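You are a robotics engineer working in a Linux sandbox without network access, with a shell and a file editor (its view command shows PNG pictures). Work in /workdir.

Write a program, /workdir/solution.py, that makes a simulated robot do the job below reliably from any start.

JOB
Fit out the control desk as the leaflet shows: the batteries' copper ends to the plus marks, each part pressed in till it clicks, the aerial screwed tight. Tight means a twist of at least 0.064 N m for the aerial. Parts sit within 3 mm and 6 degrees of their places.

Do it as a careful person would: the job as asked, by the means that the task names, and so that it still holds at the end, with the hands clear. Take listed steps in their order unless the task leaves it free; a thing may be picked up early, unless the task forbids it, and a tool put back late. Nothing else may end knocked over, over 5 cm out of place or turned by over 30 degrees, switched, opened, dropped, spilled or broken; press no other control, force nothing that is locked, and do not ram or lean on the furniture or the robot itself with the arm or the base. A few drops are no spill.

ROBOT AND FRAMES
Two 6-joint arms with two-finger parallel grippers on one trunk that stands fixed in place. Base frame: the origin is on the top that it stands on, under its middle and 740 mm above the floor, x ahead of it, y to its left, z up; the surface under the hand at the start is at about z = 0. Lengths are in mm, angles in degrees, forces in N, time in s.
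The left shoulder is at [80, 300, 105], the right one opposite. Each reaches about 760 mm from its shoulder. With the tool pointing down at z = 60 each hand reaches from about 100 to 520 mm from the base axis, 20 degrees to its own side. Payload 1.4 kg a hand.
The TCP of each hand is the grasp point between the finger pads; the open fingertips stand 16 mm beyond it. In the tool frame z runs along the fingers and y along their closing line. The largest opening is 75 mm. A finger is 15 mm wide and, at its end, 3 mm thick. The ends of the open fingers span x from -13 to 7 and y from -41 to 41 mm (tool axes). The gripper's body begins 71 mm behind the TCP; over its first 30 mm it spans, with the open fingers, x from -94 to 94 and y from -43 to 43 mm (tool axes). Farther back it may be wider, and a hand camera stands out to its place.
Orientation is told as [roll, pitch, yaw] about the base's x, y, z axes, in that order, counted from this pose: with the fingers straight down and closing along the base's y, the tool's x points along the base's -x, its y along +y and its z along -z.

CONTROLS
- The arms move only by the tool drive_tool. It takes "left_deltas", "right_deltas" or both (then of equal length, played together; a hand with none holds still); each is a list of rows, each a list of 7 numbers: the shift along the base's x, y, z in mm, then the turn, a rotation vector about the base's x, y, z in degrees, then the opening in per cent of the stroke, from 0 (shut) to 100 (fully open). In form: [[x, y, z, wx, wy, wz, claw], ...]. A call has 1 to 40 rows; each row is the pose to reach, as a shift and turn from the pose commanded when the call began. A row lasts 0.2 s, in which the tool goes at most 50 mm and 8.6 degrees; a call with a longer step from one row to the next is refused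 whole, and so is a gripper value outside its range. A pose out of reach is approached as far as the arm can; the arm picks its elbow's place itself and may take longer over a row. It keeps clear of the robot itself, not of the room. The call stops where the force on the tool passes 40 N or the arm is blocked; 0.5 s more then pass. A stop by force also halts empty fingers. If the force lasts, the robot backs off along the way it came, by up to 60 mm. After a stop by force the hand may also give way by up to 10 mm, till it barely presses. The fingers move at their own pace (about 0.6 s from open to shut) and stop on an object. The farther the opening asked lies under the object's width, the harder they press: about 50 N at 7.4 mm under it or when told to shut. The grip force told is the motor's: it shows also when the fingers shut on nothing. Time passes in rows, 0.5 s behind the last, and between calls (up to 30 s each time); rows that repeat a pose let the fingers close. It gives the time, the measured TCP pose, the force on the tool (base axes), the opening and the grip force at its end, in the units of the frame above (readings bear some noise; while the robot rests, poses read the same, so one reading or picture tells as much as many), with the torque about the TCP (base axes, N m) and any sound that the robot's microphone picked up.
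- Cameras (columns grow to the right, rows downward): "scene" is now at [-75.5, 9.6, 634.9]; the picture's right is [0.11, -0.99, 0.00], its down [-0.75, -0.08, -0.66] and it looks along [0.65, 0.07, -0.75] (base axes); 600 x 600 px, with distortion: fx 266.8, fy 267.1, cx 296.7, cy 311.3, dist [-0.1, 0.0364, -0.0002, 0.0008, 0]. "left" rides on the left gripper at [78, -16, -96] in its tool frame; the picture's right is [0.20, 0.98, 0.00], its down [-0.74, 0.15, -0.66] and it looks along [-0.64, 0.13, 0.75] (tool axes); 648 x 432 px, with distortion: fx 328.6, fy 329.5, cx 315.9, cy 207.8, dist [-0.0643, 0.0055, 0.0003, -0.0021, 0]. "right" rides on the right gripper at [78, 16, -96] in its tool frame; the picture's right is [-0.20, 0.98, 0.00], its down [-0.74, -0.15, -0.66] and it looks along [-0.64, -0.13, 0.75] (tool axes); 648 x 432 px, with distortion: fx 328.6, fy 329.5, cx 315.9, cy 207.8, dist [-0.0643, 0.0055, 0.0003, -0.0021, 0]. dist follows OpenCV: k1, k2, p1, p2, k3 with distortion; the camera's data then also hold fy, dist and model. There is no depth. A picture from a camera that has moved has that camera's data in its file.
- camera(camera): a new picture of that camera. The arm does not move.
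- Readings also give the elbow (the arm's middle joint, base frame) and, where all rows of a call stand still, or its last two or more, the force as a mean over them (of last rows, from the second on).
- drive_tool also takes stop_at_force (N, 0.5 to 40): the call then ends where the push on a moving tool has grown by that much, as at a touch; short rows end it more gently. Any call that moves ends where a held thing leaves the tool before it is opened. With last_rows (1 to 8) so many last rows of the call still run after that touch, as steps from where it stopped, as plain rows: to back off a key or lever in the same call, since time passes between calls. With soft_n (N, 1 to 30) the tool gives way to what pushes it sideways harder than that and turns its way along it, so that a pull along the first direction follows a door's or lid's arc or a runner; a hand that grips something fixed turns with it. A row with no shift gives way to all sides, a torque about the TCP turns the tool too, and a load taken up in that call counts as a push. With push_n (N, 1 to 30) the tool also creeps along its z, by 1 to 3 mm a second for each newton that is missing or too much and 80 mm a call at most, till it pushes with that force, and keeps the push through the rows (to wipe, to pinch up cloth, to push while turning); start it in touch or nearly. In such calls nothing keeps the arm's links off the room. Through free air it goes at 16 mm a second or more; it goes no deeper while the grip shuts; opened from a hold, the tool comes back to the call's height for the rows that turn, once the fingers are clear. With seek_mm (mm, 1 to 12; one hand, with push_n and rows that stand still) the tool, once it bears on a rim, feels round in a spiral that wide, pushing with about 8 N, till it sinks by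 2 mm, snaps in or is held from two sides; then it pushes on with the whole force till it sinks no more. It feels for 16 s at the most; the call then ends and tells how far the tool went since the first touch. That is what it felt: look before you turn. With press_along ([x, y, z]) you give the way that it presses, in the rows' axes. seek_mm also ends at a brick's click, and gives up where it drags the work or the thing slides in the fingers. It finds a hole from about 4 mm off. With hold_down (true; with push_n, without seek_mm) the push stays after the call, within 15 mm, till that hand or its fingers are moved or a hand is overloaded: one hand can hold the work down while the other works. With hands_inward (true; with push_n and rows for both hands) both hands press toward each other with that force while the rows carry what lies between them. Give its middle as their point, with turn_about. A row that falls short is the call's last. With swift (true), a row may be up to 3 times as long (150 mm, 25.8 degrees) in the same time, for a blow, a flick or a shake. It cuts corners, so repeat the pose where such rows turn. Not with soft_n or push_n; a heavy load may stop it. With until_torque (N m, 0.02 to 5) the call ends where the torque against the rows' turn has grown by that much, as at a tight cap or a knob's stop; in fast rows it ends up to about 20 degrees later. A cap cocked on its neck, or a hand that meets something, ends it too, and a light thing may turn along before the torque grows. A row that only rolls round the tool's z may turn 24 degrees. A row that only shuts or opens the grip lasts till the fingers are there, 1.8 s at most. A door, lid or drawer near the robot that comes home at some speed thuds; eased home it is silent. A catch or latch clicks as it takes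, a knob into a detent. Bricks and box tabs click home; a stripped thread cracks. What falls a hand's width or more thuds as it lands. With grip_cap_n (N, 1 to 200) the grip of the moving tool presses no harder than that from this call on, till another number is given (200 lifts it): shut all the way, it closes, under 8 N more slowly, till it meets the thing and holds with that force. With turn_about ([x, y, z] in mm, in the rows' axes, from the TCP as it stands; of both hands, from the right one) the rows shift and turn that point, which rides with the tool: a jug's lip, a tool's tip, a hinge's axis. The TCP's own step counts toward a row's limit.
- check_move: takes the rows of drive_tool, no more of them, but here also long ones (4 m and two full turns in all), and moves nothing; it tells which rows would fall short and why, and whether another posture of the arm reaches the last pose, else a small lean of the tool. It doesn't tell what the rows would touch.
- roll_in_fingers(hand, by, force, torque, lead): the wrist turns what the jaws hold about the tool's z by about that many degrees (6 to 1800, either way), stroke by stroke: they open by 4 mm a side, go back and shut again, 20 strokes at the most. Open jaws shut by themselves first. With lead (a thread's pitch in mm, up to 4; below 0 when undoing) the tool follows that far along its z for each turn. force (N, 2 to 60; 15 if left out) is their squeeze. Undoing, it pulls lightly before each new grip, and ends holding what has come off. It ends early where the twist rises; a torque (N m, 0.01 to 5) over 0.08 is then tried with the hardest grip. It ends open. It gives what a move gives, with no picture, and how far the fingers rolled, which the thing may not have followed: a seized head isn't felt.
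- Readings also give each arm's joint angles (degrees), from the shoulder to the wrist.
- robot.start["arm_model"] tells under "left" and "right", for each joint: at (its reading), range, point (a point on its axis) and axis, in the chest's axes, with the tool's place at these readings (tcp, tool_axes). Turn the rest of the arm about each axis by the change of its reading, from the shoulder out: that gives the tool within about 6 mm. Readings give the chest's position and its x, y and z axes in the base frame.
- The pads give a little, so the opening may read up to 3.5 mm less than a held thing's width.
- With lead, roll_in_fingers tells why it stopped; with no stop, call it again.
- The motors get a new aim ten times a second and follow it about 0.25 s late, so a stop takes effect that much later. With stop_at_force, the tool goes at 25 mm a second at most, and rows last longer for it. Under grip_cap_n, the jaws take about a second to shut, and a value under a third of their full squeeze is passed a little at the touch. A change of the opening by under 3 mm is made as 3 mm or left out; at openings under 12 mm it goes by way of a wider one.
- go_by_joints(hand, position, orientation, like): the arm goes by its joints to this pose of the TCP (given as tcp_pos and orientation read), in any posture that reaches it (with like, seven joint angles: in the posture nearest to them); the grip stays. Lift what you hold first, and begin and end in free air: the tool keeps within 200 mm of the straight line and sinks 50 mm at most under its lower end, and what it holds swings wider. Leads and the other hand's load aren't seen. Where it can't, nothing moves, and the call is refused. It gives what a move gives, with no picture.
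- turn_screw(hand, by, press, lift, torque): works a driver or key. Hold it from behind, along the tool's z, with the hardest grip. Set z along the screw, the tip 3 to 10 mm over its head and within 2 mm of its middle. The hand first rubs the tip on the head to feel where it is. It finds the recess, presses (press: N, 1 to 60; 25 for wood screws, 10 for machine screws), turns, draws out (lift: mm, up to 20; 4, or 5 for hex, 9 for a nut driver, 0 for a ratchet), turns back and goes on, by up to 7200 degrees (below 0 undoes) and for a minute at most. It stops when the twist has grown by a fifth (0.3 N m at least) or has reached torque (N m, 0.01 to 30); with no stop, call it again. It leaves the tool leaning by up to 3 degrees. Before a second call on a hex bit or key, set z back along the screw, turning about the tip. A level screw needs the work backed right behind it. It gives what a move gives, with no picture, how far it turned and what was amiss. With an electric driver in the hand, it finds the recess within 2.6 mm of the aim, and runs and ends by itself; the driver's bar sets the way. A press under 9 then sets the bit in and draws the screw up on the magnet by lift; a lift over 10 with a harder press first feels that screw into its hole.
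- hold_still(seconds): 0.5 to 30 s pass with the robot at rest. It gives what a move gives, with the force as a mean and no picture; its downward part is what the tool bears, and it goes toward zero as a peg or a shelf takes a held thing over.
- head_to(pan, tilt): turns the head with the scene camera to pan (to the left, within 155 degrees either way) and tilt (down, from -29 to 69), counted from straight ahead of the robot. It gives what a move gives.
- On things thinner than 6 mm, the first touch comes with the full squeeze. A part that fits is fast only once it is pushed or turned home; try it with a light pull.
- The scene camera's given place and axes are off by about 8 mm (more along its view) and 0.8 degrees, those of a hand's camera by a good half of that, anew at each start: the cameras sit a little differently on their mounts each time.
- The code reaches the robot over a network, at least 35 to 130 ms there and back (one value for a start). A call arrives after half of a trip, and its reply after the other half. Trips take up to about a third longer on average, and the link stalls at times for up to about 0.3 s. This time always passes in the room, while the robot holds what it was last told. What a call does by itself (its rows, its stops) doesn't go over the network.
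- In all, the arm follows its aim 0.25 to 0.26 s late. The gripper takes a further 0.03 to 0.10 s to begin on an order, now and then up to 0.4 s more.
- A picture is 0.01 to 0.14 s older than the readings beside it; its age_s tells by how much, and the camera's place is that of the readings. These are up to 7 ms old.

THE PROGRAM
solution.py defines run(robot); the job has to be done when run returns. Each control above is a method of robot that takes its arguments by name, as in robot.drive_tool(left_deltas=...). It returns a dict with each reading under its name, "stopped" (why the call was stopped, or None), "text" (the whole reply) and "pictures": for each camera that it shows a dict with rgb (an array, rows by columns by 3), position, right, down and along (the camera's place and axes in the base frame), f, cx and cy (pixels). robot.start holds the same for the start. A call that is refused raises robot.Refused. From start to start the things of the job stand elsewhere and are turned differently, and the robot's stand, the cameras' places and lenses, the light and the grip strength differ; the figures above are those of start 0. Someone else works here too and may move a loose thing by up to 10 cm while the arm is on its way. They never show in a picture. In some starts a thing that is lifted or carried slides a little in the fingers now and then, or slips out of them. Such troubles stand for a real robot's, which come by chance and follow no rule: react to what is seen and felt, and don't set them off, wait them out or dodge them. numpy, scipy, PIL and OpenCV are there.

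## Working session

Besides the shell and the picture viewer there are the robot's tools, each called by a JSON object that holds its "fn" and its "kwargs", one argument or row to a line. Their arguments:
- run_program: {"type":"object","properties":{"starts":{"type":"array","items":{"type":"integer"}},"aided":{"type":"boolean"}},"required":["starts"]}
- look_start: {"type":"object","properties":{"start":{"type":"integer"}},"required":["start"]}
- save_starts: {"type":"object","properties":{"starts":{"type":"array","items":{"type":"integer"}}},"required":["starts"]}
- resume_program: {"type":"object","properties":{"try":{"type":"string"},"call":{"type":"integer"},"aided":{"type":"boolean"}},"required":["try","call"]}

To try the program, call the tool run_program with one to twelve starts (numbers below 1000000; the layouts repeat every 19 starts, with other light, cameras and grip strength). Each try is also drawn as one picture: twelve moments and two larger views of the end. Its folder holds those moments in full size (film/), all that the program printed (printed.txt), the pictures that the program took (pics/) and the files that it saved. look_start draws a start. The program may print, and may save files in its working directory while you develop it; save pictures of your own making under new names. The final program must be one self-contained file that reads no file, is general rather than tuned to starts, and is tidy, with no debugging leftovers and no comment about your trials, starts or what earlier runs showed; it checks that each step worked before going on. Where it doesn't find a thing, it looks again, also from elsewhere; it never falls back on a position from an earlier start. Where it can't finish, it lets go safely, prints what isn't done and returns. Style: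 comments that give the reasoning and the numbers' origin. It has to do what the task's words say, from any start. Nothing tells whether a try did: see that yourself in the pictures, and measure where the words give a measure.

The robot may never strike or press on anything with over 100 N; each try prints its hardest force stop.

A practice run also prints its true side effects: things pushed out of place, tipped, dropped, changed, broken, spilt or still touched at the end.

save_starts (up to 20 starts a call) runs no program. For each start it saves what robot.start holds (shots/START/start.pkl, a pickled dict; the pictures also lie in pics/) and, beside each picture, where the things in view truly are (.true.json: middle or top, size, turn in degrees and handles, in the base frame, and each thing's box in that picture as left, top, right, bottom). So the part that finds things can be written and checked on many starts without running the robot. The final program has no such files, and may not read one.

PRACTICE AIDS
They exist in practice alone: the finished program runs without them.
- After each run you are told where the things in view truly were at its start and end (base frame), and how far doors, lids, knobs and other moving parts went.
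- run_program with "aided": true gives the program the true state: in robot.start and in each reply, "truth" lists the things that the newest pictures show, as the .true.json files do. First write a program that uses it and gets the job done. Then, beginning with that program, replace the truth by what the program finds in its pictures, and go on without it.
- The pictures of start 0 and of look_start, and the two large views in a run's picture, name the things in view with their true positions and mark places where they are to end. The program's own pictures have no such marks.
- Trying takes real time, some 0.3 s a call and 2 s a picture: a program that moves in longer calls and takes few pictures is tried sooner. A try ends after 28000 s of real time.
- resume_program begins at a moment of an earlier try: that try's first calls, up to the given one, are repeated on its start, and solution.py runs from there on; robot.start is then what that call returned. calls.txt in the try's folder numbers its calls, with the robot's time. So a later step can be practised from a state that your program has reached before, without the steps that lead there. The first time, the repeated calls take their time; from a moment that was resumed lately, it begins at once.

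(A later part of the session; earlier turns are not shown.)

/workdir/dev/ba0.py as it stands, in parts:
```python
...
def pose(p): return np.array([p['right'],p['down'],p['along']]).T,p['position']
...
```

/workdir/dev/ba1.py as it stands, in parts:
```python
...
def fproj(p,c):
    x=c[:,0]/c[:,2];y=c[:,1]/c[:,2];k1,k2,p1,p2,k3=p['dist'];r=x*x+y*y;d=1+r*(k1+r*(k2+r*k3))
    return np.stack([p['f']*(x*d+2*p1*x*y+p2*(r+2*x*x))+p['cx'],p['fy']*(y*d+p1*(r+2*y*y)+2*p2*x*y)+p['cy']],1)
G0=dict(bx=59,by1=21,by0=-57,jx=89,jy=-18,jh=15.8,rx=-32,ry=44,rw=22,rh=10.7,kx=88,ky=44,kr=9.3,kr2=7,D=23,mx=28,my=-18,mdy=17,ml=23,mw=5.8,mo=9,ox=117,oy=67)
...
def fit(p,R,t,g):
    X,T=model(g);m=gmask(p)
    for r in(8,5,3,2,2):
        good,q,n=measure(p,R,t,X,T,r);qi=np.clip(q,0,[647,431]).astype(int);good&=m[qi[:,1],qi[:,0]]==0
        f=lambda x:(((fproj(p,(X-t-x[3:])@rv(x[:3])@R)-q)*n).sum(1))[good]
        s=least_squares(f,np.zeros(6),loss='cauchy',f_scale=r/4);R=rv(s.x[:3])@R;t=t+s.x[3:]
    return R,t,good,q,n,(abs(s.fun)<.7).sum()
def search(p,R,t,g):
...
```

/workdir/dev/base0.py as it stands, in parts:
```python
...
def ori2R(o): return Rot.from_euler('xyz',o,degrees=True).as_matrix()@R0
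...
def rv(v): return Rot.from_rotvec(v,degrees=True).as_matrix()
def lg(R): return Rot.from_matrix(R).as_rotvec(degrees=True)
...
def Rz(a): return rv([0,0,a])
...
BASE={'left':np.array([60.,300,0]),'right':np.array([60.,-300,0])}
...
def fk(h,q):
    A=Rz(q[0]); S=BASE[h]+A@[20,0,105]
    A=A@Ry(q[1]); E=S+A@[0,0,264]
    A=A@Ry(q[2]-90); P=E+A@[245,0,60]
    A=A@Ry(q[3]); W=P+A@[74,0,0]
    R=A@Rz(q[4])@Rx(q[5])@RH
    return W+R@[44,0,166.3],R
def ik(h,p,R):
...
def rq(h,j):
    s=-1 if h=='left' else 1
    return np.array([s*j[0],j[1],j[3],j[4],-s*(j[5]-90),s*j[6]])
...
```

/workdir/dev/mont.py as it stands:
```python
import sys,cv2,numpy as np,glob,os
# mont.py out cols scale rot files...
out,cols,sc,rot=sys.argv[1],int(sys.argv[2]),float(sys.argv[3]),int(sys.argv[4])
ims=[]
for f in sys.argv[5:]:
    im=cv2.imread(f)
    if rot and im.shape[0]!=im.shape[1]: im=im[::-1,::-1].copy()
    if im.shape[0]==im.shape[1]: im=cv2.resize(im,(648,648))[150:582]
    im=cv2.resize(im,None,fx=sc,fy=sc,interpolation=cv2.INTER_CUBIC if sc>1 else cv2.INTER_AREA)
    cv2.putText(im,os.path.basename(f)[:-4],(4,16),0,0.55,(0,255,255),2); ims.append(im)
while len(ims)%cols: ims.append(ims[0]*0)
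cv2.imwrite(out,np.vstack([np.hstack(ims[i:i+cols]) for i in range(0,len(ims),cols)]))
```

{"fn": "run_program", "kwargs": {
  "starts": [6,10,18,25],
  "aided": true
}}

```text
start 6: the program ran to its end; ended at 119 s after 78 calls; force stops 0; side effects: none; picture: runs/006_start6/film.png
truly, at the start (base frame, mm): control desk middle [330.0, -10.0, 35.0], turned -90.0 degrees; battery middle [145.0, 159.0, 7.0], turned 59.0 degrees; battery middle [255.0, 195.0, 16.0], turned 90.0 degrees; battery middle [459.0, 60.0, 16.0], turned 58.0 degrees; battery middle [462.0, 189.0, 16.0], turned 99.0 degrees; battery cover middle [395.0, -232.0, 20.0], turned -87.0 degrees; radio module middle [292.0, -271.0, 26.0], turned -75.0 degrees; trim knob middle [212.0, -180.0, 19.0], turned -90.0 degrees; arming plug middle [220.0, -289.0, 18.0], turned -127.0 degrees; joystick module middle [367.0, 197.0, 25.0], turned 7.0 degrees; joystick module middle [285.0, -195.0, 37.0], turned -102.0 degrees; aerial middle [350.0, 268.0, 55.0], turned -90.0 degrees; teal t-shirt middle [293.0, -511.0, 32.0], its own corners (two of the hem, then the upper outer ends) [[214.0, -515.0, 1.0], [286.0, -507.0, 1.0], [342.0, -609.0, 1.0], [238.0, -434.0, 1.0]], the middle of its top edge [377.0, -533.0, 5.0], 21% lying open; duster middle [281.0, 514.0, 18.0], its own corners [[375.0, 566.0, 5.0], [372.0, 479.0, 10.0], [190.0, 507.0, 1.0], [243.0, 600.0, 1.0]], 25% lying open; control desk leaflet middle [605.0, -68.0, 133.0], turned -89.0 degrees; radio board middle [320.0, -10.0, 12.0], turned -90.0 degrees
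truly, at the end (base frame, mm): control desk middle [330.0, -10.0, 35.0], turned -90.0 degrees; battery middle [145.0, 159.0, 7.0], turned 59.0 degrees; battery middle [255.0, 195.0, 16.0], turned 90.0 degrees; battery middle [459.0, 60.0, 16.0], turned 58.0 degrees; battery middle [462.0, 189.0, 16.0], turned 99.0 degrees; battery cover middle [395.0, -232.0, 20.0], turned -87.0 degrees; radio module middle [292.0, -271.0, 26.0], turned -75.0 degrees; trim knob middle [212.0, -180.0, 19.0], turned -90.0 degrees; arming plug middle [220.0, -289.0, 18.0], turned -127.0 degrees; joystick module middle [367.0, 197.0, 25.0], turned 7.0 degrees; joystick module middle [285.0, -195.0, 37.0], turned -102.0 degrees; aerial middle [350.0, 268.0, 55.0], turned -90.0 degrees; teal t-shirt middle [293.0, -511.0, 32.0], its own corners (two of the hem, then the upper outer ends) [[214.0, -515.0, 1.0], [286.0, -507.0, 1.0], [342.0, -609.0, 1.0], [238.0, -434.0, 1.0]], the middle of its top edge [377.0, -533.0, 5.0], 21% lying open; duster middle [281.0, 514.0, 18.0], its own corners [[375.0, 566.0, 5.0], [372.0, 479.0, 10.0], [190.0, 507.0, 1.0], [243.0, 600.0, 1.0]], 25% lying open; radio board middle [320.0, -10.0, 12.0], turned -90.0 degrees; control desk leaflet middle [605.0, -68.0, 133.0], turned -89.0 degrees
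16.4, -136.8, 100.0])} 8.19
    94.5 [361.0, -78.5, 145.0] [10.6, 1.6, -13.4] [1.0, 0.7, 0.6] [-0.06, -0.05, 0.02] 74.9 0.1
>> 59 camera {'camera': 'right'} 2.17
>> 60 drive_tool {'right_deltas': (18, [-43.5, 117.4, -45.2, -7.3, -16.8, 115.8, 100.0])} 8.22
    98.9 [316.2, 38.0, 103.2] [-3.1, -4.0, 103.2] [-0.5, -0.7, -0.2] [-0.01, 0.04, 0.01] 74.9 0.2
>> 61 camera {'camera': 'right'} 1.64
>> 62 drive_tool {'right_deltas': (4, [13.6, -1.5, 23.0, 2.9, 0.6, 19.1, 100.0])} 2.77
    100.5 [330.8, 36.9, 120.7] [-3.4, -6.2, 122.4] [-1.1, -1.3, -2.2] [0.02, -0.05, -0.02] 74.9 0.1
>> 63 camera {'camera': 'right'} 2.73
>> 64 drive_tool {'right_deltas': (17, [-40.5, -77.7, 25.4, 21.3, 18.4, -105.7, 100.0])} 5.73
    104.6 [289.7, -40.5, 148.3] [18.2, -17.0, 10.6] [0.0, -0.5, -0.6] [0.03, 0.03, -0.02] 74.9 0.1
>> 65 camera {'camera': 'right'} 1.51
>> 66 drive_tool {'right_deltas': (6, [40.3, -39.4, 0.4, -17.3, -5.6, 24.3, 100.0])} 4.1
    106.6 [328.6, -78.7, 151.5] [0.3, -15.2, 39.9] [-1.8, -0.7, -1.3] [0.01, -0.04, 0.02] 74.9 0.0
>> 67 drive_tool {'right_deltas': (9, [70.0, -120.0, 110.0, 14.0, -38.3, -38.3, 100.0])} 5.9
    109.0 [399.6, -199.1, 260.1] [-0.7, -54.7, 0.8] [2.0, 1.9, 3.1] [-0.04, 0.09, 0.06] 74.9 0.0
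>> 68 drive_tool {'right_deltas': (4, [0.0, 0.0, 0.0, 0.0, 0.0, 0.0, 100.0])} 2.33
    110.5 [399.6, -199.2, 259.7] [-0.7, -54.6, 0.8] [0.3, 0.4, 0.8] [0.01, 0.0, 0.02] 74.9 0.2
>> 69 camera {'camera': 'right'} 1.78
>> 70 drive_tool {'right_deltas': (4, [0.0, 0.0, 0.0, 0.0, 0.0, 0.0, 75.0])} 2.18
    112.0 [399.2, -199.9, 259.7] [-0.2, -54.8, 0.4] [0.4, 0.8, 1.6] [-0.06, -0.04, 0.03] 56.2 0.1
>> 71 camera {'camera': 'right'} 1.38
>> 72 drive_tool {'right_deltas': (4, [0.0, 0.0, 0.0, 0.0, 0.0, 0.0, 50.0])} 2.3
    113.8 [398.9, -200.4, 259.6] [-0.3, -54.7, 0.1] [-1.2, 0.0, 0.6] [0.01, 0.01, 0.0] 37.8 0.1
>> 73 camera {'camera': 'right'} 2.11
>> 74 drive_tool {'right_deltas': (4, [0.0, 0.0, 0.0, 0.0, 0.0, 0.0, 25.0])} 2.29
    115.6 [399.7, -200.2, 260.0] [-0.2, -54.9, 0.0] [-0.1, -0.7, -0.7] [0.0, 0.01, 0.01] 19.1 0.0
>> 75 camera {'camera': 'right'} 1.42
>> 76 drive_tool {'right_deltas': (4, [0.0, 0.0, 0.0, 0.0, 0.0, 0.0, 0.0])} 2.99
    117.4 [399.6, -200.0, 260.0] [-0.1, -55.0, 0.0] [-0.6, 0.1, 1.0] [0.02, 0.0, -0.01] 0.0 44.9
>> 77 camera {'camera': 'right'} 1.55
>> 78 drive_tool {'right_deltas': (6, [-70.0, -96.0, -60.0, 0.0, 35.0, -0.0, 100.0])} 4.53
    119.4 [329.3, -295.9, 200.4] [-0.5, -20.2, 0.1] [-0.3, 0.3, -0.9] [-0.04, -0.02, 0.0] 74.9 0.0

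start 10: the program crashed; ended at 113 s after 79 calls; force stops 0; side effects: none; picture: runs/006_start10/film.png
truly, at the start (base frame, mm): control desk middle [330.0, 40.0, 35.0], turned -90.0 degrees; battery middle [205.0, 317.0, 16.0], turned -150.0 degrees; battery middle [255.0, 245.0, 16.0], turned 90.0 degrees; battery middle [446.0, 81.0, 16.0], turned 48.0 degrees; battery middle [410.0, 256.0, 16.0], turned -42.0 degrees; battery cover middle [416.0, -245.0, 20.0], turned -101.0 degrees; radio module middle [278.0, -239.0, 22.0], turned -122.0 degrees; trim knob middle [212.0, -130.0, 19.0], turned -90.0 degrees; arming plug middle [234.0, -191.0, 18.0], turned 49.0 degrees; joystick module middle [438.0, 154.0, 25.0], turned 140.0 degrees; joystick module middle [450.0, 21.0, 25.0], turned -82.0 degrees; aerial middle [350.0, 318.0, 55.0], turned -90.0 degrees; teal t-shirt middle [293.0, -461.0, 32.0], its own corners (two of the hem, then the upper outer ends) [[214.0, -465.0, 1.0], [286.0, -457.0, 1.0], [342.0, -559.0, 1.0], [238.0, -384.0, 1.0]], the middle of its top edge [377.0, -483.0, 5.0], 21% lying open; radio board middle [320.0, 40.0, 12.0], turned -90.0 degrees; duster middle [281.0, 564.0, 18.0], its own corners [[375.0, 616.0, 5.0], [372.0, 529.0, 10.0], [190.0, 557.0, 1.0], [243.0, 650.0, 1.0]], 25% lying open; control desk leaflet middle [598.0, 54.0, 133.0], turned -88.0 degrees
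truly, at the end (base frame, mm): control desk middle [330.0, 40.0, 35.0], turned -90.0 degrees; battery middle [205.0, 317.0, 16.0], turned -150.0 degrees; battery middle [255.0, 245.0, 16.0], turned 90.0 degrees; battery middle [446.0, 81.0, 16.0], turned 48.0 degrees; battery middle [410.0, 256.0, 16.0], turned -42.0 degrees; battery cover middle [416.0, -245.0, 20.0], turned -101.0 degrees; radio module middle [278.0, -239.0, 22.0], turned -122.0 degrees; trim knob middle [212.0, -130.0, 19.0], turned -90.0 degrees; arming plug middle [234.0, -191.0, 18.0], turned 49.0 degrees; joystick module middle [438.0, 154.0, 25.0], turned 140.0 degrees; joystick module middle [450.0, 21.0, 25.0], turned -82.0 degrees; aerial middle [350.0, 318.0, 55.0], turned -90.0 degrees; radio board middle [320.0, 40.0, 12.0], turned -90.0 degrees; duster middle [281.0, 564.0, 18.0], its own corners [[375.0, 616.0, 5.0], [372.0, 529.0, 10.0], [190.0, 557.0, 1.0], [243.0, 650.0, 1.0]], 25% lying open; control desk leaflet middle [598.0, 54.0, 133.0], turned -88.0 degrees; teal t-shirt middle [293.0, -461.0, 32.0], its own corners (two of the hem, then the upper outer ends) [[214.0, -465.0, 1.0], [286.0, -457.0, 1.0], [342.0, -559.0, 1.0], [238.0, -384.0, 1.0]], the middle of its top edge [377.0, -483.0, 5.0], 21% lying open
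.1 0.0
>> 65 camera {'camera': 'right'} 1.51
>> 66 drive_tool {'right_deltas': (12, [29.6, -2.1, 28.4, -14.3, -20.7, 72.0, 100.0])} 5.11
    98.3 [330.3, -30.1, 151.0] [0.4, -15.2, 39.6] [-0.6, -0.6, -0.3] [0.03, -0.01, 0.0] 75.1 0.1
>> 67 drive_tool {'right_deltas': (9, [70.0, -170.0, 110.0, 14.0, -38.3, -38.3, 100.0])} 4.56
    100.7 [398.8, -199.1, 260.4] [-0.1, -54.7, 0.4] [1.6, 1.2, 1.0] [-0.03, 0.02, 0.04] 75.1 0.0
>> 68 drive_tool {'right_deltas': (4, [0.0, 0.0, 0.0, -0.0, 0.0, 0.0, 100.0])} 2.18
    102.1 [398.9, -199.2, 260.4] [-0.1, -54.7, 0.5] [0.4, 1.0, 1.0] [-0.04, 0.0, 0.03] 75.1 0.1
>> 69 camera {'camera': 'right'} 1.54
>> 70 drive_tool {'right_deltas': (4, [0.0, 0.0, 0.0, 0.0, 0.0, 0.0, 75.0])} 2.03
    103.8 [399.2, -199.5, 260.4] [-0.5, -54.9, 0.5] [0.2, 0.6, 0.9] [0.0, 0.0, 0.0] 56.1 0.0
>> 71 camera {'camera': 'right'} 1.95
>> 72 drive_tool {'right_deltas': (4, [0.0, 0.0, 0.0, 0.0, 0.0, 0.0, 50.0])} 2.2
    105.5 [399.7, -199.8, 260.4] [-0.2, -54.9, 0.2] [1.4, 0.1, 1.0] [0.01, 0.04, 0.0] 38.1 0.0
>> 73 camera {'camera': 'right'} 1.6
>> 74 drive_tool {'right_deltas': (4, [0.0, 0.0, 0.0, 0.0, 0.0, 0.0, 25.0])} 1.88
    107.2 [399.3, -200.0, 260.0] [-0.3, -54.8, 0.3] [0.5, -0.8, 0.1] [-0.03, -0.02, 0.01] 19.0 0.1
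>> 75 camera {'camera': 'right'} 1.31
>> 76 drive_tool {'right_deltas': (4, [0.0, 0.0, 0.0, 0.0, 0.0, 0.0, 0.0])} 2.28
    108.9 [399.4, -200.1, 260.1] [-0.2, -54.9, 0.2] [0.4, -0.1, 0.3] [-0.01, 0.01, 0.04] 0.0 46.6
>> 77 camera {'camera': 'right'} 1.47
>> 78 drive_tool {'right_deltas': (6, [-70.0, -96.0, -60.0, 0.0, 35.0, -0.0, 100.0])} 3.34
    110.9 [328.9, -296.6, 200.0] [-0.1, -20.2, -0.1] [-0.3, -0.2, -1.2] [-0.01, 0.0, -0.04] 74.5 0.1
>> 79 drive_tool {'right_deltas': (8, [-30.0, 196.0, -70.0, 0.0, 20.0, -0.0, 100.0])} 5.29
    113.1 [300.4, -100.7, 130.9] [0.2, -0.3, 0.1] [-1.2, -0.8, 0.4] [0.02, -0.02, 0.06] 74.5 0.0
Traceback (most recent call last):
  File "solution.py", line 116, in run
    v('left',[300,130,320],tool(-90,50))
    ~^^^^^^^^^^^^^^^^^^^^^^^^^^^^^^^^^^^
  File "solution.py", line 94, in v
    x.go(h,p,R,joint=True,**k); x.pic(h)
    ~~~~^^^^^^^^^^^^^^^^^^^^^^
  File "solution.py", line 74, in go
    assert ok(qb,0),qb
           ~~^^^^^^
AssertionError: [-16.5   2.9  60.9  97.6 -47.3  65.3]

start 18: the program ran to its end; ended at 115 s after 78 calls; force stops 0; side effects: none; picture: runs/006_start18/film.png
truly, at the start (base frame, mm): control desk middle [325.0, -58.0, 35.0], turned -90.0 degrees; battery middle [107.0, 151.0, 7.0], turned -59.0 degrees; battery middle [251.0, 147.0, 16.0], turned 90.0 degrees; battery middle [367.0, 92.0, 16.0], turned 170.0 degrees; battery middle [369.0, 153.0, 16.0], turned -117.0 degrees; battery cover middle [389.0, -281.0, 20.0], turned -87.0 degrees; radio module middle [296.0, -305.0, 22.0], turned 110.0 degrees; trim knob middle [230.0, -276.0, 19.0], turned -13.0 degrees; arming plug middle [217.0, -338.0, 18.0], turned -83.0 degrees; joystick module middle [440.0, 93.0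, 25.0], turned 54.0 degrees; joystick module middle [279.0, -243.0, 37.0], turned -102.0 degrees; aerial middle [346.0, 220.0, 55.0], turned -90.0 degrees; duster middle [281.0, 464.0, 18.0], its own corners [[375.0, 516.0, 5.0], [372.0, 429.0, 10.0], [190.0, 457.0, 1.0], [243.0, 550.0, 1.0]], 25% lying open; radio board middle [315.0, -58.0, 12.0], turned -90.0 degrees; teal t-shirt middle [293.0, -561.0, 32.0], its own corners (two of the hem, then the upper outer ends) [[214.0, -565.0, 1.0], [286.0, -557.0, 1.0], [342.0, -659.0, 1.0], [238.0, -484.0, 1.0]], the middle of its top edge [377.0, -583.0, 5.0], 21% lying open; control desk leaflet middle [605.0, -52.0, 133.0], turned -93.0 degrees
truly, at the end (base frame, mm): control desk middle [325.0, -58.0, 35.0], turned -90.0 degrees; battery middle [107.0, 151.0, 7.0], turned -59.0 degrees; battery middle [251.0, 147.0, 16.0], turned 90.0 degrees; battery middle [367.0, 92.0, 16.0], turned 170.0 degrees; battery middle [369.0, 153.0, 16.0], turned -117.0 degrees; battery cover middle [389.0, -281.0, 20.0], turned -87.0 degrees; radio module middle [296.0, -305.0, 22.0], turned 110.0 degrees; trim knob middle [230.0, -276.0, 19.0], turned -13.0 degrees; arming plug middle [217.0, -338.0, 18.0], turned -83.0 degrees; joystick module middle [440.0, 93.0, 25.0], turned 54.0 degrees; joystick module middle [279.0, -243.0, 37.0], turned -102.0 degrees; aerial middle [346.0, 220.0, 55.0], turned -90.0 degrees; duster middle [281.0, 464.0, 18.0], its own corners [[375.0, 516.0, 5.0], [372.0, 429.0, 10.0], [190.0, 457.0, 1.0], [243.0, 550.0, 1.0]], 25% lying open; radio board middle [315.0, -58.0, 12.0], turned -90.0 degrees; teal t-shirt middle [293.0, -561.0, 32.0], its own corners (two of the hem, then the upper outer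 ends) [[214.0, -565.0, 1.0], [286.0, -557.0, 1.0], [342.0, -659.0, 1.0], [238.0, -484.0, 1.0]], the middle of its top edge [377.0, -583.0, 5.0], 21% lying open; control desk leaflet middle [605.0, -52.0, 133.0], turned -93.0 degrees
.7, 27.1, 15.6, -12.2, -121.1, 100.0])} 7.99
    92.5 [318.4, -84.1, 130.8] [-8.0, -11.0, -19.4] [-0.3, 0.2, -0.3] [0.01, -0.05, -0.01] 75.1 0.0
>> 59 camera {'camera': 'right'} 2.14
>> 60 drive_tool {'right_deltas': (9, [40.6, 0.5, -6.6, 3.6, -2.1, 52.1, 100.0])} 4.69
    95.1 [358.8, -84.8, 123.9] [-5.1, -13.2, 31.6] [0.3, 1.1, 1.4] [-0.04, 0.0, -0.01] 75.1 0.1
>> 61 camera {'camera': 'right'} 1.49
>> 62 drive_tool {'right_deltas': (11, [-63.8, -40.4, -3.6, 20.3, 17.7, -63.6, 100.0])} 4.59
    98.0 [294.5, -126.5, 119.9] [13.8, 3.7, -34.4] [2.9, 1.3, 1.6] [-0.06, 0.0, 0.01] 75.1 0.1
>> 63 camera {'camera': 'right'} 2.24
>> 64 drive_tool {'right_deltas': (5, [53.1, 71.3, 0.6, -13.6, 1.6, 23.6, 100.0])} 2.58
    99.8 [349.1, -56.5, 121.9] [1.8, 0.0, -11.6] [-5.2, -3.7, -3.2] [0.01, -0.1, -0.03] 75.1 0.2
>> 65 camera {'camera': 'right'} 1.4
>> 66 drive_tool {'right_deltas': (9, [-23.5, -73.4, 27.8, 2.7, -15.4, 50.8, 100.0])} 3.5
    102.3 [324.0, -126.8, 148.9] [-0.2, -14.4, 39.9] [0.9, 0.6, 1.5] [-0.01, -0.01, -0.01] 75.1 0.0
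>> 67 drive_tool {'right_deltas': (9, [75.0, -72.0, 110.0, 14.0, -38.3, -38.3, 100.0])} 3.58
    104.7 [400.6, -198.8, 259.0] [-0.4, -54.8, 0.7] [2.7, 1.2, 2.9] [-0.08, 0.1, 0.01] 75.1 0.2
>> 68 drive_tool {'right_deltas': (4, [0.0, 0.0, 0.0, -0.0, 0.0, 0.0, 100.0])} 3.38
    106.2 [400.6, -198.8, 258.8] [-0.5, -54.8, 0.8] [0.4, 0.8, 1.3] [0.03, 0.02, 0.01] 75.1 0.1
>> 69 camera {'camera': 'right'} 1.51
>> 70 drive_tool {'right_deltas': (4, [0.0, 0.0, 0.0, 0.0, 0.0, 0.0, 75.0])} 2.4
    107.9 [400.2, -200.0, 258.2] [-0.3, -54.9, 0.6] [1.1, 0.4, 0.8] [0.0, 0.0, 0.01] 56.0 0.0
>> 71 camera {'camera': 'right'} 1.55
>> 72 drive_tool {'right_deltas': (4, [0.0, 0.0, 0.0, 0.0, 0.0, 0.0, 50.0])} 3.03
    109.6 [400.4, -200.0, 259.2] [-0.6, -54.8, 0.7] [-0.9, 1.1, -0.3] [-0.01, 0.03, 0.06] 38.0 0.0
>> 73 camera {'camera': 'right'} 1.56
>> 74 drive_tool {'right_deltas': (4, [0.0, 0.0, 0.0, 0.0, 0.0, 0.0, 25.0])} 2.81
    111.4 [400.5, -200.2, 259.1] [-0.2, -54.8, 0.5] [-0.4, -0.2, 0.3] [0.0, -0.03, 0.0] 19.1 0.0
>> 75 camera {'camera': 'right'} 2.08
>> 76 drive_tool {'right_deltas': (4, [0.0, 0.0, 0.0, 0.0, 0.0, 0.0, 0.0])} 2.96
    113.3 [400.6, -200.8, 259.5] [-0.4, -54.9, 0.3] [0.1, 0.0, 1.3] [-0.07, 0.0, 0.01] 0.0 45.8
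>> 77 camera {'camera': 'right'} 1.52
>> 78 drive_tool {'right_deltas': (6, [-70.0, -96.0, -60.0, 0.0, 35.0, -0.0, 100.0])} 3.56
    115.3 [332.4, -296.0, 200.3] [-0.4, -20.3, 0.3] [2.3, 0.0, 2.6] [0.0, 0.03, -0.02] 75.1 0.1

start 25: the program ran to its end; ended at 114 s after 78 calls; force stops 0; side effects: none; picture: runs/006_start25/film.png
truly, at the start (base frame, mm): control desk middle [330.0, -10.0, 35.0], turned -90.0 degrees; battery middle [145.0, 159.0, 7.0], turned 59.0 degrees; battery middle [255.0, 195.0, 16.0], turned 90.0 degrees; battery middle [459.0, 60.0, 16.0], turned 58.0 degrees; battery middle [462.0, 189.0, 16.0], turned 99.0 degrees; battery cover middle [395.0, -232.0, 20.0], turned -87.0 degrees; radio module middle [292.0, -271.0, 26.0], turned -75.0 degrees; trim knob middle [212.0, -180.0, 19.0], turned -90.0 degrees; arming plug middle [220.0, -289.0, 18.0], turned -127.0 degrees; joystick module middle [367.0, 197.0, 25.0], turned 7.0 degrees; joystick module middle [285.0, -195.0, 37.0], turned -102.0 degrees; aerial middle [350.0, 268.0, 55.0], turned -90.0 degrees; teal t-shirt middle [293.0, -511.0, 32.0], its own corners (two of the hem, then the upper outer ends) [[214.0, -515.0, 1.0], [286.0, -507.0, 1.0], [342.0, -609.0, 1.0], [238.0, -434.0, 1.0]], the middle of its top edge [377.0, -533.0, 5.0], 21% lying open; duster middle [281.0, 514.0, 18.0], its own corners [[375.0, 566.0, 5.0], [372.0, 479.0, 10.0], [190.0, 507.0, 1.0], [243.0, 600.0, 1.0]], 25% lying open; control desk leaflet middle [605.0, -68.0, 133.0], turned -89.0 degrees; radio board middle [320.0, -10.0, 12.0], turned -90.0 degrees
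truly, at the end (base frame, mm): control desk middle [330.0, -10.0, 35.0], turned -90.0 degrees; battery middle [145.0, 159.0, 7.0], turned 59.0 degrees; battery middle [255.0, 195.0, 16.0], turned 90.0 degrees; battery middle [459.0, 60.0, 16.0], turned 58.0 degrees; battery middle [462.0, 189.0, 16.0], turned 99.0 degrees; battery cover middle [395.0, -232.0, 20.0], turned -87.0 degrees; radio module middle [292.0, -271.0, 26.0], turned -75.0 degrees; trim knob middle [212.0, -180.0, 19.0], turned -90.0 degrees; arming plug middle [220.0, -289.0, 18.0], turned -127.0 degrees; joystick module middle [367.0, 197.0, 25.0], turned 7.0 degrees; joystick module middle [285.0, -195.0, 37.0], turned -102.0 degrees; aerial middle [350.0, 268.0, 55.0], turned -90.0 degrees; teal t-shirt middle [293.0, -511.0, 32.0], its own corners (two of the hem, then the upper outer ends) [[214.0, -515.0, 1.0], [286.0, -507.0, 1.0], [342.0, -609.0, 1.0], [238.0, -434.0, 1.0]], the middle of its top edge [377.0, -533.0, 5.0], 21% lying open; duster middle [281.0, 514.0, 18.0], its own corners [[375.0, 566.0, 5.0], [372.0, 479.0, 10.0], [190.0, 507.0, 1.0], [243.0, 600.0, 1.0]], 25% lying open; radio board middle [320.0, -10.0, 12.0], turned -90.0 degrees; control desk leaflet middle [605.0, -68.0, 133.0], turned -89.0 degrees
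, 16.4, -136.8, 100.0])} 8.14
    90.3 [361.5, -78.5, 143.3] [10.6, 1.7, -13.1] [1.2, -0.5, 0.3] [-0.01, -0.02, -0.01] 75.0 0.0
>> 59 camera {'camera': 'right'} 1.34
>> 60 drive_tool {'right_deltas': (18, [-43.5, 117.4, -45.2, -7.3, -16.8, 115.8, 100.0])} 7.74
    94.5 [316.0, 38.4, 103.5] [-3.2, -4.0, 103.3] [0.3, 0.4, 1.4] [0.01, 0.02, -0.01] 75.0 0.0
>> 61 camera {'camera': 'right'} 2.05
>> 62 drive_tool {'right_deltas': (4, [13.6, -1.5, 23.0, 2.9, 0.6, 19.1, 100.0])} 2.72
    95.9 [330.9, 37.7, 120.9] [-3.6, -6.3, 122.5] [-2.0, -2.6, -3.2] [0.04, -0.06, 0.01] 75.0 0.1
>> 63 camera {'camera': 'right'} 1.84
>> 64 drive_tool {'right_deltas': (17, [-40.5, -77.7, 25.4, 21.3, 18.4, -105.7, 100.0])} 7.49
    100.0 [290.5, -41.0, 149.0] [18.3, -17.1, 10.6] [0.7, 0.5, 0.9] [-0.03, 0.02, 0.01] 75.0 0.1
>> 65 camera {'camera': 'right'} 2.06
>> 66 drive_tool {'right_deltas': (6, [40.3, -39.4, 0.4, -17.3, -5.6, 24.3, 100.0])} 3.44
    101.8 [329.6, -79.3, 150.1] [0.6, -15.2, 39.9] [-1.2, 0.1, 0.2] [0.02, 0.01, -0.04] 75.0 0.1
>> 67 drive_tool {'right_deltas': (9, [70.0, -120.0, 110.0, 14.0, -38.3, -38.3, 100.0])} 4.52
    104.2 [399.7, -199.6, 260.0] [-0.1, -54.8, 0.5] [3.6, 1.5, 4.0] [0.03, 0.13, 0.05] 75.0 0.1
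>> 68 drive_tool {'right_deltas': (4, [0.0, 0.0, 0.0, 0.0, 0.0, 0.0, 100.0])} 2.3
    105.6 [399.9, -200.1, 260.0] [-0.1, -54.7, 0.3] [0.8, 0.5, 0.7] [0.0, 0.01, 0.06] 75.0 0.1
>> 69 camera {'camera': 'right'} 1.94
>> 70 drive_tool {'right_deltas': (4, [0.0, 0.0, 0.0, 0.0, 0.0, 0.0, 75.0])} 3.27
    107.4 [400.0, -200.2, 259.9] [-0.3, -54.8, 0.3] [1.0, 0.6, 2.1] [0.0, -0.01, 0.05] 56.0 0.0
>> 71 camera {'camera': 'right'} 1.53
>> 72 drive_tool {'right_deltas': (4, [0.0, 0.0, 0.0, 0.0, 0.0, 0.0, 50.0])} 3.13
    109.0 [399.8, -200.7, 259.3] [-0.4, -54.7, 0.4] [-1.3, 0.1, -1.3] [0.01, 0.01, 0.02] 38.0 0.0
>> 73 camera {'camera': 'right'} 1.54
>> 74 drive_tool {'right_deltas': (4, [0.0, 0.0, 0.0, 0.0, 0.0, 0.0, 25.0])} 2.83
    110.7 [400.0, -200.7, 259.4] [-0.3, -54.9, 0.3] [-0.8, 0.4, -1.4] [-0.01, -0.01, 0.02] 19.0 0.1
>> 75 camera {'camera': 'right'} 1.23
>> 76 drive_tool {'right_deltas': (4, [0.0, 0.0, 0.0, 0.0, 0.0, 0.0, 0.0])} 2.42
    112.3 [399.9, -200.5, 259.5] [-0.3, -54.9, 0.3] [0.2, 0.0, -1.2] [0.0, -0.03, 0.03] 0.0 45.3
>> 77 camera {'camera': 'right'} 1.77
>> 78 drive_tool {'right_deltas': (6, [-70.0, -96.0, -60.0, 0.0, 35.0, -0.0, 100.0])} 2.7
    114.2 [328.3, -295.1, 199.7] [-0.2, -20.2, -0.1] [-1.0, 0.0, -0.4] [-0.02, -0.04, -0.04] 74.8 0.1
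```

```bash
cd /workdir; ls -l --time-style=full-iso runs/*/log.pkl; for d in runs/00[6-9]*; do awk '/^>>/{s+=$NF} END{print s}' $d/printed.txt; done
```

```text
-rw-r--r-- 1 agent agent  8729786 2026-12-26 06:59:23.760532204 +0000 runs/003_start12/log.pkl
-rw-r--r-- 1 agent agent 28223022 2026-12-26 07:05:46.320532204 +0000 runs/005_start12/log.pkl
-rw-r--r-- 1 agent agent 31653057 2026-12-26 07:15:33.084532204 +0000 runs/006_start18/log.pkl
-rw-r--r-- 1 agent agent 31654193 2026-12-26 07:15:33.856532204 +0000 runs/006_start25/log.pkl
-rw-r--r-- 1 agent agent 31654174 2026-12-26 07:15:43.748532204 +0000 runs/006_start6/log.pkl
247.49
262.04
262.74
274.92
```

```bash
cd /workdir
cat > dev/kc.py <<'EOF'
from ba1 import *
g=dict(G0,jh=16,rh=11,D=21.7,ml=22.9,mw=5.86)
out={}
for run in('006_start6','006_start18','006_start25'):
    log=pickle.load(open(f'../runs/{run}/log.pkl','rb'))
    d=[t for t in log[0][2]['truth'] if t['name']=='control desk'][0]
    Rd=Rz(d['yaw']);td=np.array([*d['centre'][:2],43.])
    last=None
    for j,(n,k,r) in enumerate(log):
        if n!='camera': last=r;continue
        h=k['camera'];p=r['pictures'][h]
        if last[h+'_tcp_pos'][2]>250: continue
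        R,t=pose(p);R,t=Rd.T@R,Rd.T@(t-td)
        R1,t1,good,q,nn,cnt=fit(p,search(p,R,t,g),t,g)
        R1,t1,good,q,nn,cnt=fit(p,R1,t1,g)
        Rt,tt=Rd@R1,Rd@t1+td
        out.setdefault((run,h),[]).append(dict(q=rq(h,last[h+'_joint angles']),R=Rt,t=tt,cnt=cnt,read=pose(p),tcp=(np.array(last[h+'_tcp_pos']),ori2R(last[h+'_orientation']))))
pickle.dump(out,open('kc.pkl','wb'))
EOF
cd dev; python3 kc.py; cat > kc2.py <<'EOF'
from base0 import *
from scipy.optimize import least_squares
np.set_printoptions(precision=2)
out=pickle.load(open('kc.pkl','rb'))
for (run,h),L in out.items():
    print(run,h,[int(o['cnt']) for o in L])
    L=[o for o in L if o['cnt']>110]
    o=L[0];p,R=o['tcp'];Rm=R.T@o['read'][0];tm=R.T@(o['read'][1]-p)
    def f(x):
        r=[]
        for o in L:
            p,R=fk(h,ik(h,*o['tcp'])+x[:6])
            r.append(np.r_[(p+R@(tm+x[6:9])+x[12:15]-o['t']),4*lg(R@rv(x[9:12])@Rm@o['R'].T)])
        return np.r_[np.ravel(r),x[:6]/20,x[6:9]/8,x[9:12]*1,x[12:15]/3]
    s=least_squares(f,np.zeros(15),loss='soft_l1')
    r=s.fun[:-15].reshape(-1,6)/[1,1,1,4,4,4]
    print(s.x,r.std(0),tm)
    if run=='006_start6':
      for o,a in zip(L,r): print(np.round(o['q']),a)
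EOF
python3 kc2.py
```

```text
006_start6 left [232, 172, 247, 200, 109, 176, 219, 195, 206, 184, 73, 151]
[ 0.32  0.16  0.54 -1.27 -0.83  3.51 -3.81  0.59  8.79  0.15  0.2   0.   -3.56 -0.62  0.29] [0.48 4.75 0.45 0.11 0.15 0.12] [ 77.58 -16.27 -96.37]
[-39.  19.  77.  67. -15.   4.] [ 0.71  0.19 -0.15 -0.04  0.18  0.1 ]
[-40.  19.  83.  78.   6. -88.] [-0.5  -0.57 -0.95  0.14  0.14 -0.05]
[-51.  19.  79.  71.  -6.  62.] [ 0.24  0.18 -0.08 -0.04  0.04 -0.1 ]
[-60.  27.  66.  77.   7.  42.] [-0.19  0.22  0.38  0.01 -0.29  0.02]
[-52.  39.  53.  80.  13. -24.] [-0.18 -0.05  0.17  0.03 -0.06 -0.1 ]
[-37.  37.  59.  80. -17. -31.] [-0.08  0.23  0.69 -0.16  0.18  0.05]
[-33.  11.  92.  71. -12. -82.] [ 0.8  -0.65 -0.4   0.02  0.07  0.21]
[-42.  33.  63.  79.   2. -22.] [-0.76 -0.17 -0.16  0.05  0.03 -0.13]
[-50.  22.  80.  58.  -9.  52.] [-0.07 -0.54  0.5  -0.13 -0.11 -0.17]
[-42.  16.  93.  56.  -0. -82.] [ 0.42 15.67 -0.13 -0.23 -0.18  0.15]
006_start6 right [168, 265, 268, 181, 151, 229, 203, 202, 173, 120, 211, 352]
[ 0.47  0.63 -0.01  1.46 -2.21 -0.47  4.3   4.19 -0.29 -0.34  0.12 -0.11  5.    1.44 -0.82] [0.47 3.14 0.36 0.07 0.09 0.13] [ 77.49  15.98 -96.17]
[ 60.  38.  59.  74. -11. -19.] [-0.14 -0.2  -0.21  0.11 -0.07  0.08]
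[ 48.  10.  91.  61.   2. -25.] [ 0.41  0.34  0.02  0.   -0.06 -0.02]
[37. 30. 71. 73. 10. 38.] [ 0.08 -0.29  0.07  0.1   0.12 -0.14]
[ 50.  36.  51.  80.   2. -32.] [ 0.06  0.65 -0.1  -0.01 -0.03  0.24]
[14. 16. 92. 69. 27. 55.] [-0.64 -0.33 -0.16  0.03  0.03 -0.08]
[36. 30. 65. 75.  6. -3.] [-0.26  0.23 -0.73 -0.02  0.01  0.12]
[ 54.  25.  80.  59. -19.  -2.] [-0.   -0.18  0.27  0.01 -0.18  0.01]
[ 65.  35.  66.  75. -13. -59.] [-0.53  0.66  0.75 -0.01  0.01  0.14]
[28. 24. 71. 78.  9. 42.] [ 0.29 -0.23 -0.31  0.07  0.11 -0.1 ]
[ 57.  38.  58.  79.   1. -46.] [ -0.61 -11.12   0.33  -0.15  -0.05   0.14]
[ 55.  36.  56.  81.   4. -67.] [ 1.13 -0.39 -0.12  0.06  0.18 -0.13]
[41.  3. 98. 55.  7. 30.] [ 0.09  1.13  0.31 -0.02  0.05 -0.16]
006_start18 left [248, 146, 258, 164, 179, 197, 189, 224, 289, 149, 88, 174]
[ 0.4   0.64  0.41  0.8   0.89 -0.4  -0.63 -2.86 -5.92  0.06  0.1   0.09  1.69  0.15  0.04] [0.59 0.71 0.42 0.11 0.11 0.13] [ 78.94 -16.85 -96.5 ]
006_start18 right [113, 205, 147, 184, 208, 73, 323, 174, 179, 174, 190, 169]
[ 0.99  0.69  0.74  1.92 -3.71 -0.8  -1.91  4.75  2.62 -0.33 -0.2  -0.15 10.14  3.68 -0.06] [0.6  0.54 0.52 0.12 0.15 0.12] [ 78.82  15.76 -96.77]
006_start25 left [213, 161, 246, 198, 177, 184, 220, 207, 218, 190, 176, 159]
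[ 0.23 -0.06  0.8  -1.35 -0.88  2.97 -5.74  3.99  7.7   0.05 -0.12 -0.09 -2.62 -0.12  1.14] [0.42 4.48 0.53 0.13 0.15 0.15] [ 78.55 -15.79 -96.6 ]
006_start25 right [166, 254, 252, 165, 142, 226, 204, 191, 176, 187, 199, 338]
[ 0.45  0.65 -0.01  1.41 -2.26 -0.74  4.42  1.47 -0.41  0.18 -0.19 -0.03  4.71  1.16 -0.88] [0.47 0.35 0.35 0.05 0.12 0.13] [ 78.4   16.83 -96.23]
```

```bash
cd /workdir/dev; cat > t2.py <<'EOF'
from base0 import *
log=pickle.load(open('../runs/006_start18/log.pkl','rb'))
ps=[r['pictures']['left'] for n,k,r in log if n=='camera' and k['camera']=='left'][12:]
def up(p):
    im=(255*(p['rgb'][:,:,::-1]/255)**.6).astype('u1')[150:432,40:600]
    return cv2.resize(im,None,fx=2.5,fy=2.5,interpolation=cv2.INTER_CUBIC)
cv2.imwrite('../v/a.png',np.vstack([up(ps[0]),up(ps[3])]))
EOF
python3 t2.py
```

```text
(no output)
```

View /workdir/v/a.png

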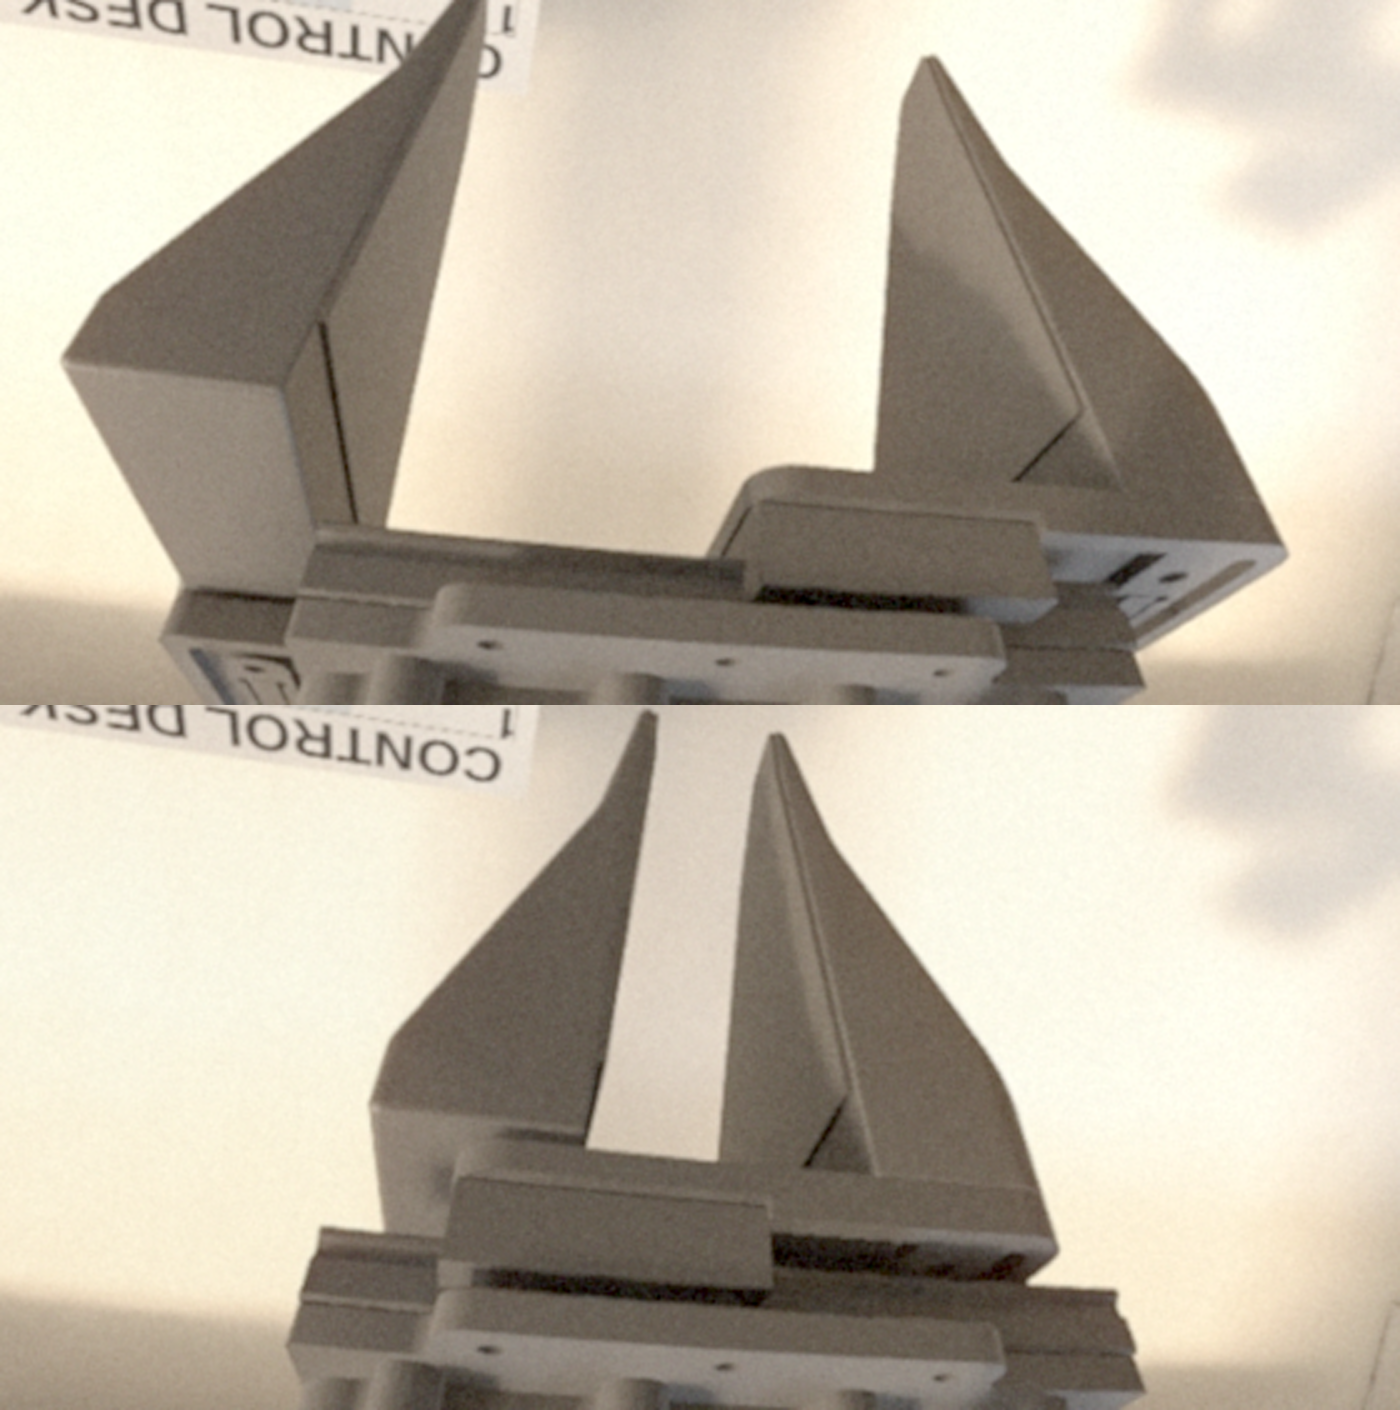

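```bash
cd /workdir/dev; cat > fg.py <<'EOF'
from ba1 import *
log=pickle.load(open('../runs/006_start18/log.pkl','rb'))
ps=[r['pictures']['left'] for n,k,r in log if n=='camera' and k['camera']=='left'][12:]
# nominal mount
acc=[]
for i in range(19):
    s=pickle.load(open(f'../shots/{i}/start.pkl','rb'))
    for h in BASE:
        R=ori2R(s[h+'_orientation']);Rc,t=pose(s['pictures'][h])
        acc.append(np.r_[R.T@(t-s[h+'_tcp_pos']),(R.T@Rc).T.ravel(),s['pictures'][h]['f'],s['pictures'][h]['cx']])
acc=np.array(acc);np.set_printoptions(precision=4)
print(acc[0::2].mean(0),acc[0::2].std(0),acc[1::2].mean(0),sep='\n');np.set_printoptions(precision=1)
tm=acc[0::2].mean(0)[:3];Rm=acc[0::2].mean(0)[3:12].reshape(3,3).T
pk={'At':(-1,(472,-8),(645,712)),'Ak':(-1,(405,62),(603,802)),'As':(-1,(102,297),(393,1037)),'Ab':(-1,(63,358),(372,1103)),'Ai':(-1,(283,388),(585,1130)),'Ap':(-1,(325,320),(603,1063)),
'Bt':(1,(930,58),(777,735)),'Bt2':(1,(903,100),(756,780)),'Bk':(1,(1010,168),(836,845)),'Bs':(1,(1200,380),(998,1070)),'Bb':(1,(1286,553),(1057,1250)),'Bp':(1,(1080,410),(845,1097)),'Bc':(1,(762,503),(460,1177)),'Bd':(1,(1040,522),(768,1200))}
for n,(s,a,b) in pk.items():
    uv=np.array([[40+a[0]/2.5,150+a[1]/2.5],[40+b[0]/2.5,150+(b[1]-705)/2.5]])-.3
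    f=lambda x:(fproj(ps[0],(x+np.array([[0,s*37.5,0],[0,s*9.5,0]])-tm)@Rm)-uv).ravel()
    r=least_squares(f,np.zeros(3));print(n,r.x,r.fun)
EOF
python3 fg.py
```

```text
[ 78.1385 -16.3396 -96.5782   0.2026   0.9793   0.0003  -0.7385   0.153   -0.6567  -0.6431   0.1328   0.7542 328.6    315.9   ]
[0.5933 0.5262 0.1295 0.0011 0.0002 0.001  0.0008 0.001  0.0008 0.0009 0.001  0.0007 0.     0.    ]
[ 78.1325  16.3257 -96.4039  -0.2031   0.9792   0.0003  -0.7383  -0.153   -0.6569  -0.6431  -0.1337   0.754  328.6    315.9   ]
At [ 5.1  0.3 20.2] [ 0.5 -2.9 -0.5  3. ]
Ak [ 5.1 -4.5 -3. ] [-0.1  0.6  0.1 -0.6]
As [  6.2 -22.2 -47.9] [ 0.1 -0.9 -0.1  0.9]
Ab [  5.9 -22.3 -54.9] [ 0.  -0.1 -0.   0.1]
Ai [  6.3  -2.3 -55.3] [-0.   0.2  0.  -0.2]
Ap [  5.9  -1.1 -47.1] [-0.1  0.5  0.1 -0.5]
Bt [ 5.7  4.2 21.7] [ 0. -0. -0.  0.]
Bt2 [-4.5  3.2 22.3] [-0.   0.1  0.  -0.1]
Bk [ 5.8 10.9 -5.4] [-0.   0.1  0.  -0.1]
Bs [  5.1  26.5 -41.1] [-0.2  1.5  0.2 -1.4]
Bb [  4.9  26.9 -62.4] [-0.   1.   0.1 -0.9]
Bp [  6.6   5.8 -48.2] [-0.1  1.4  0.1 -1.3]
Bc [  5.6 -31.9 -61. ] [ 0.  -0.2 -0.   0.2]
Bd [  7.1  -3.8 -61.2] [ 0.1 -1.  -0.1  1. ]
```

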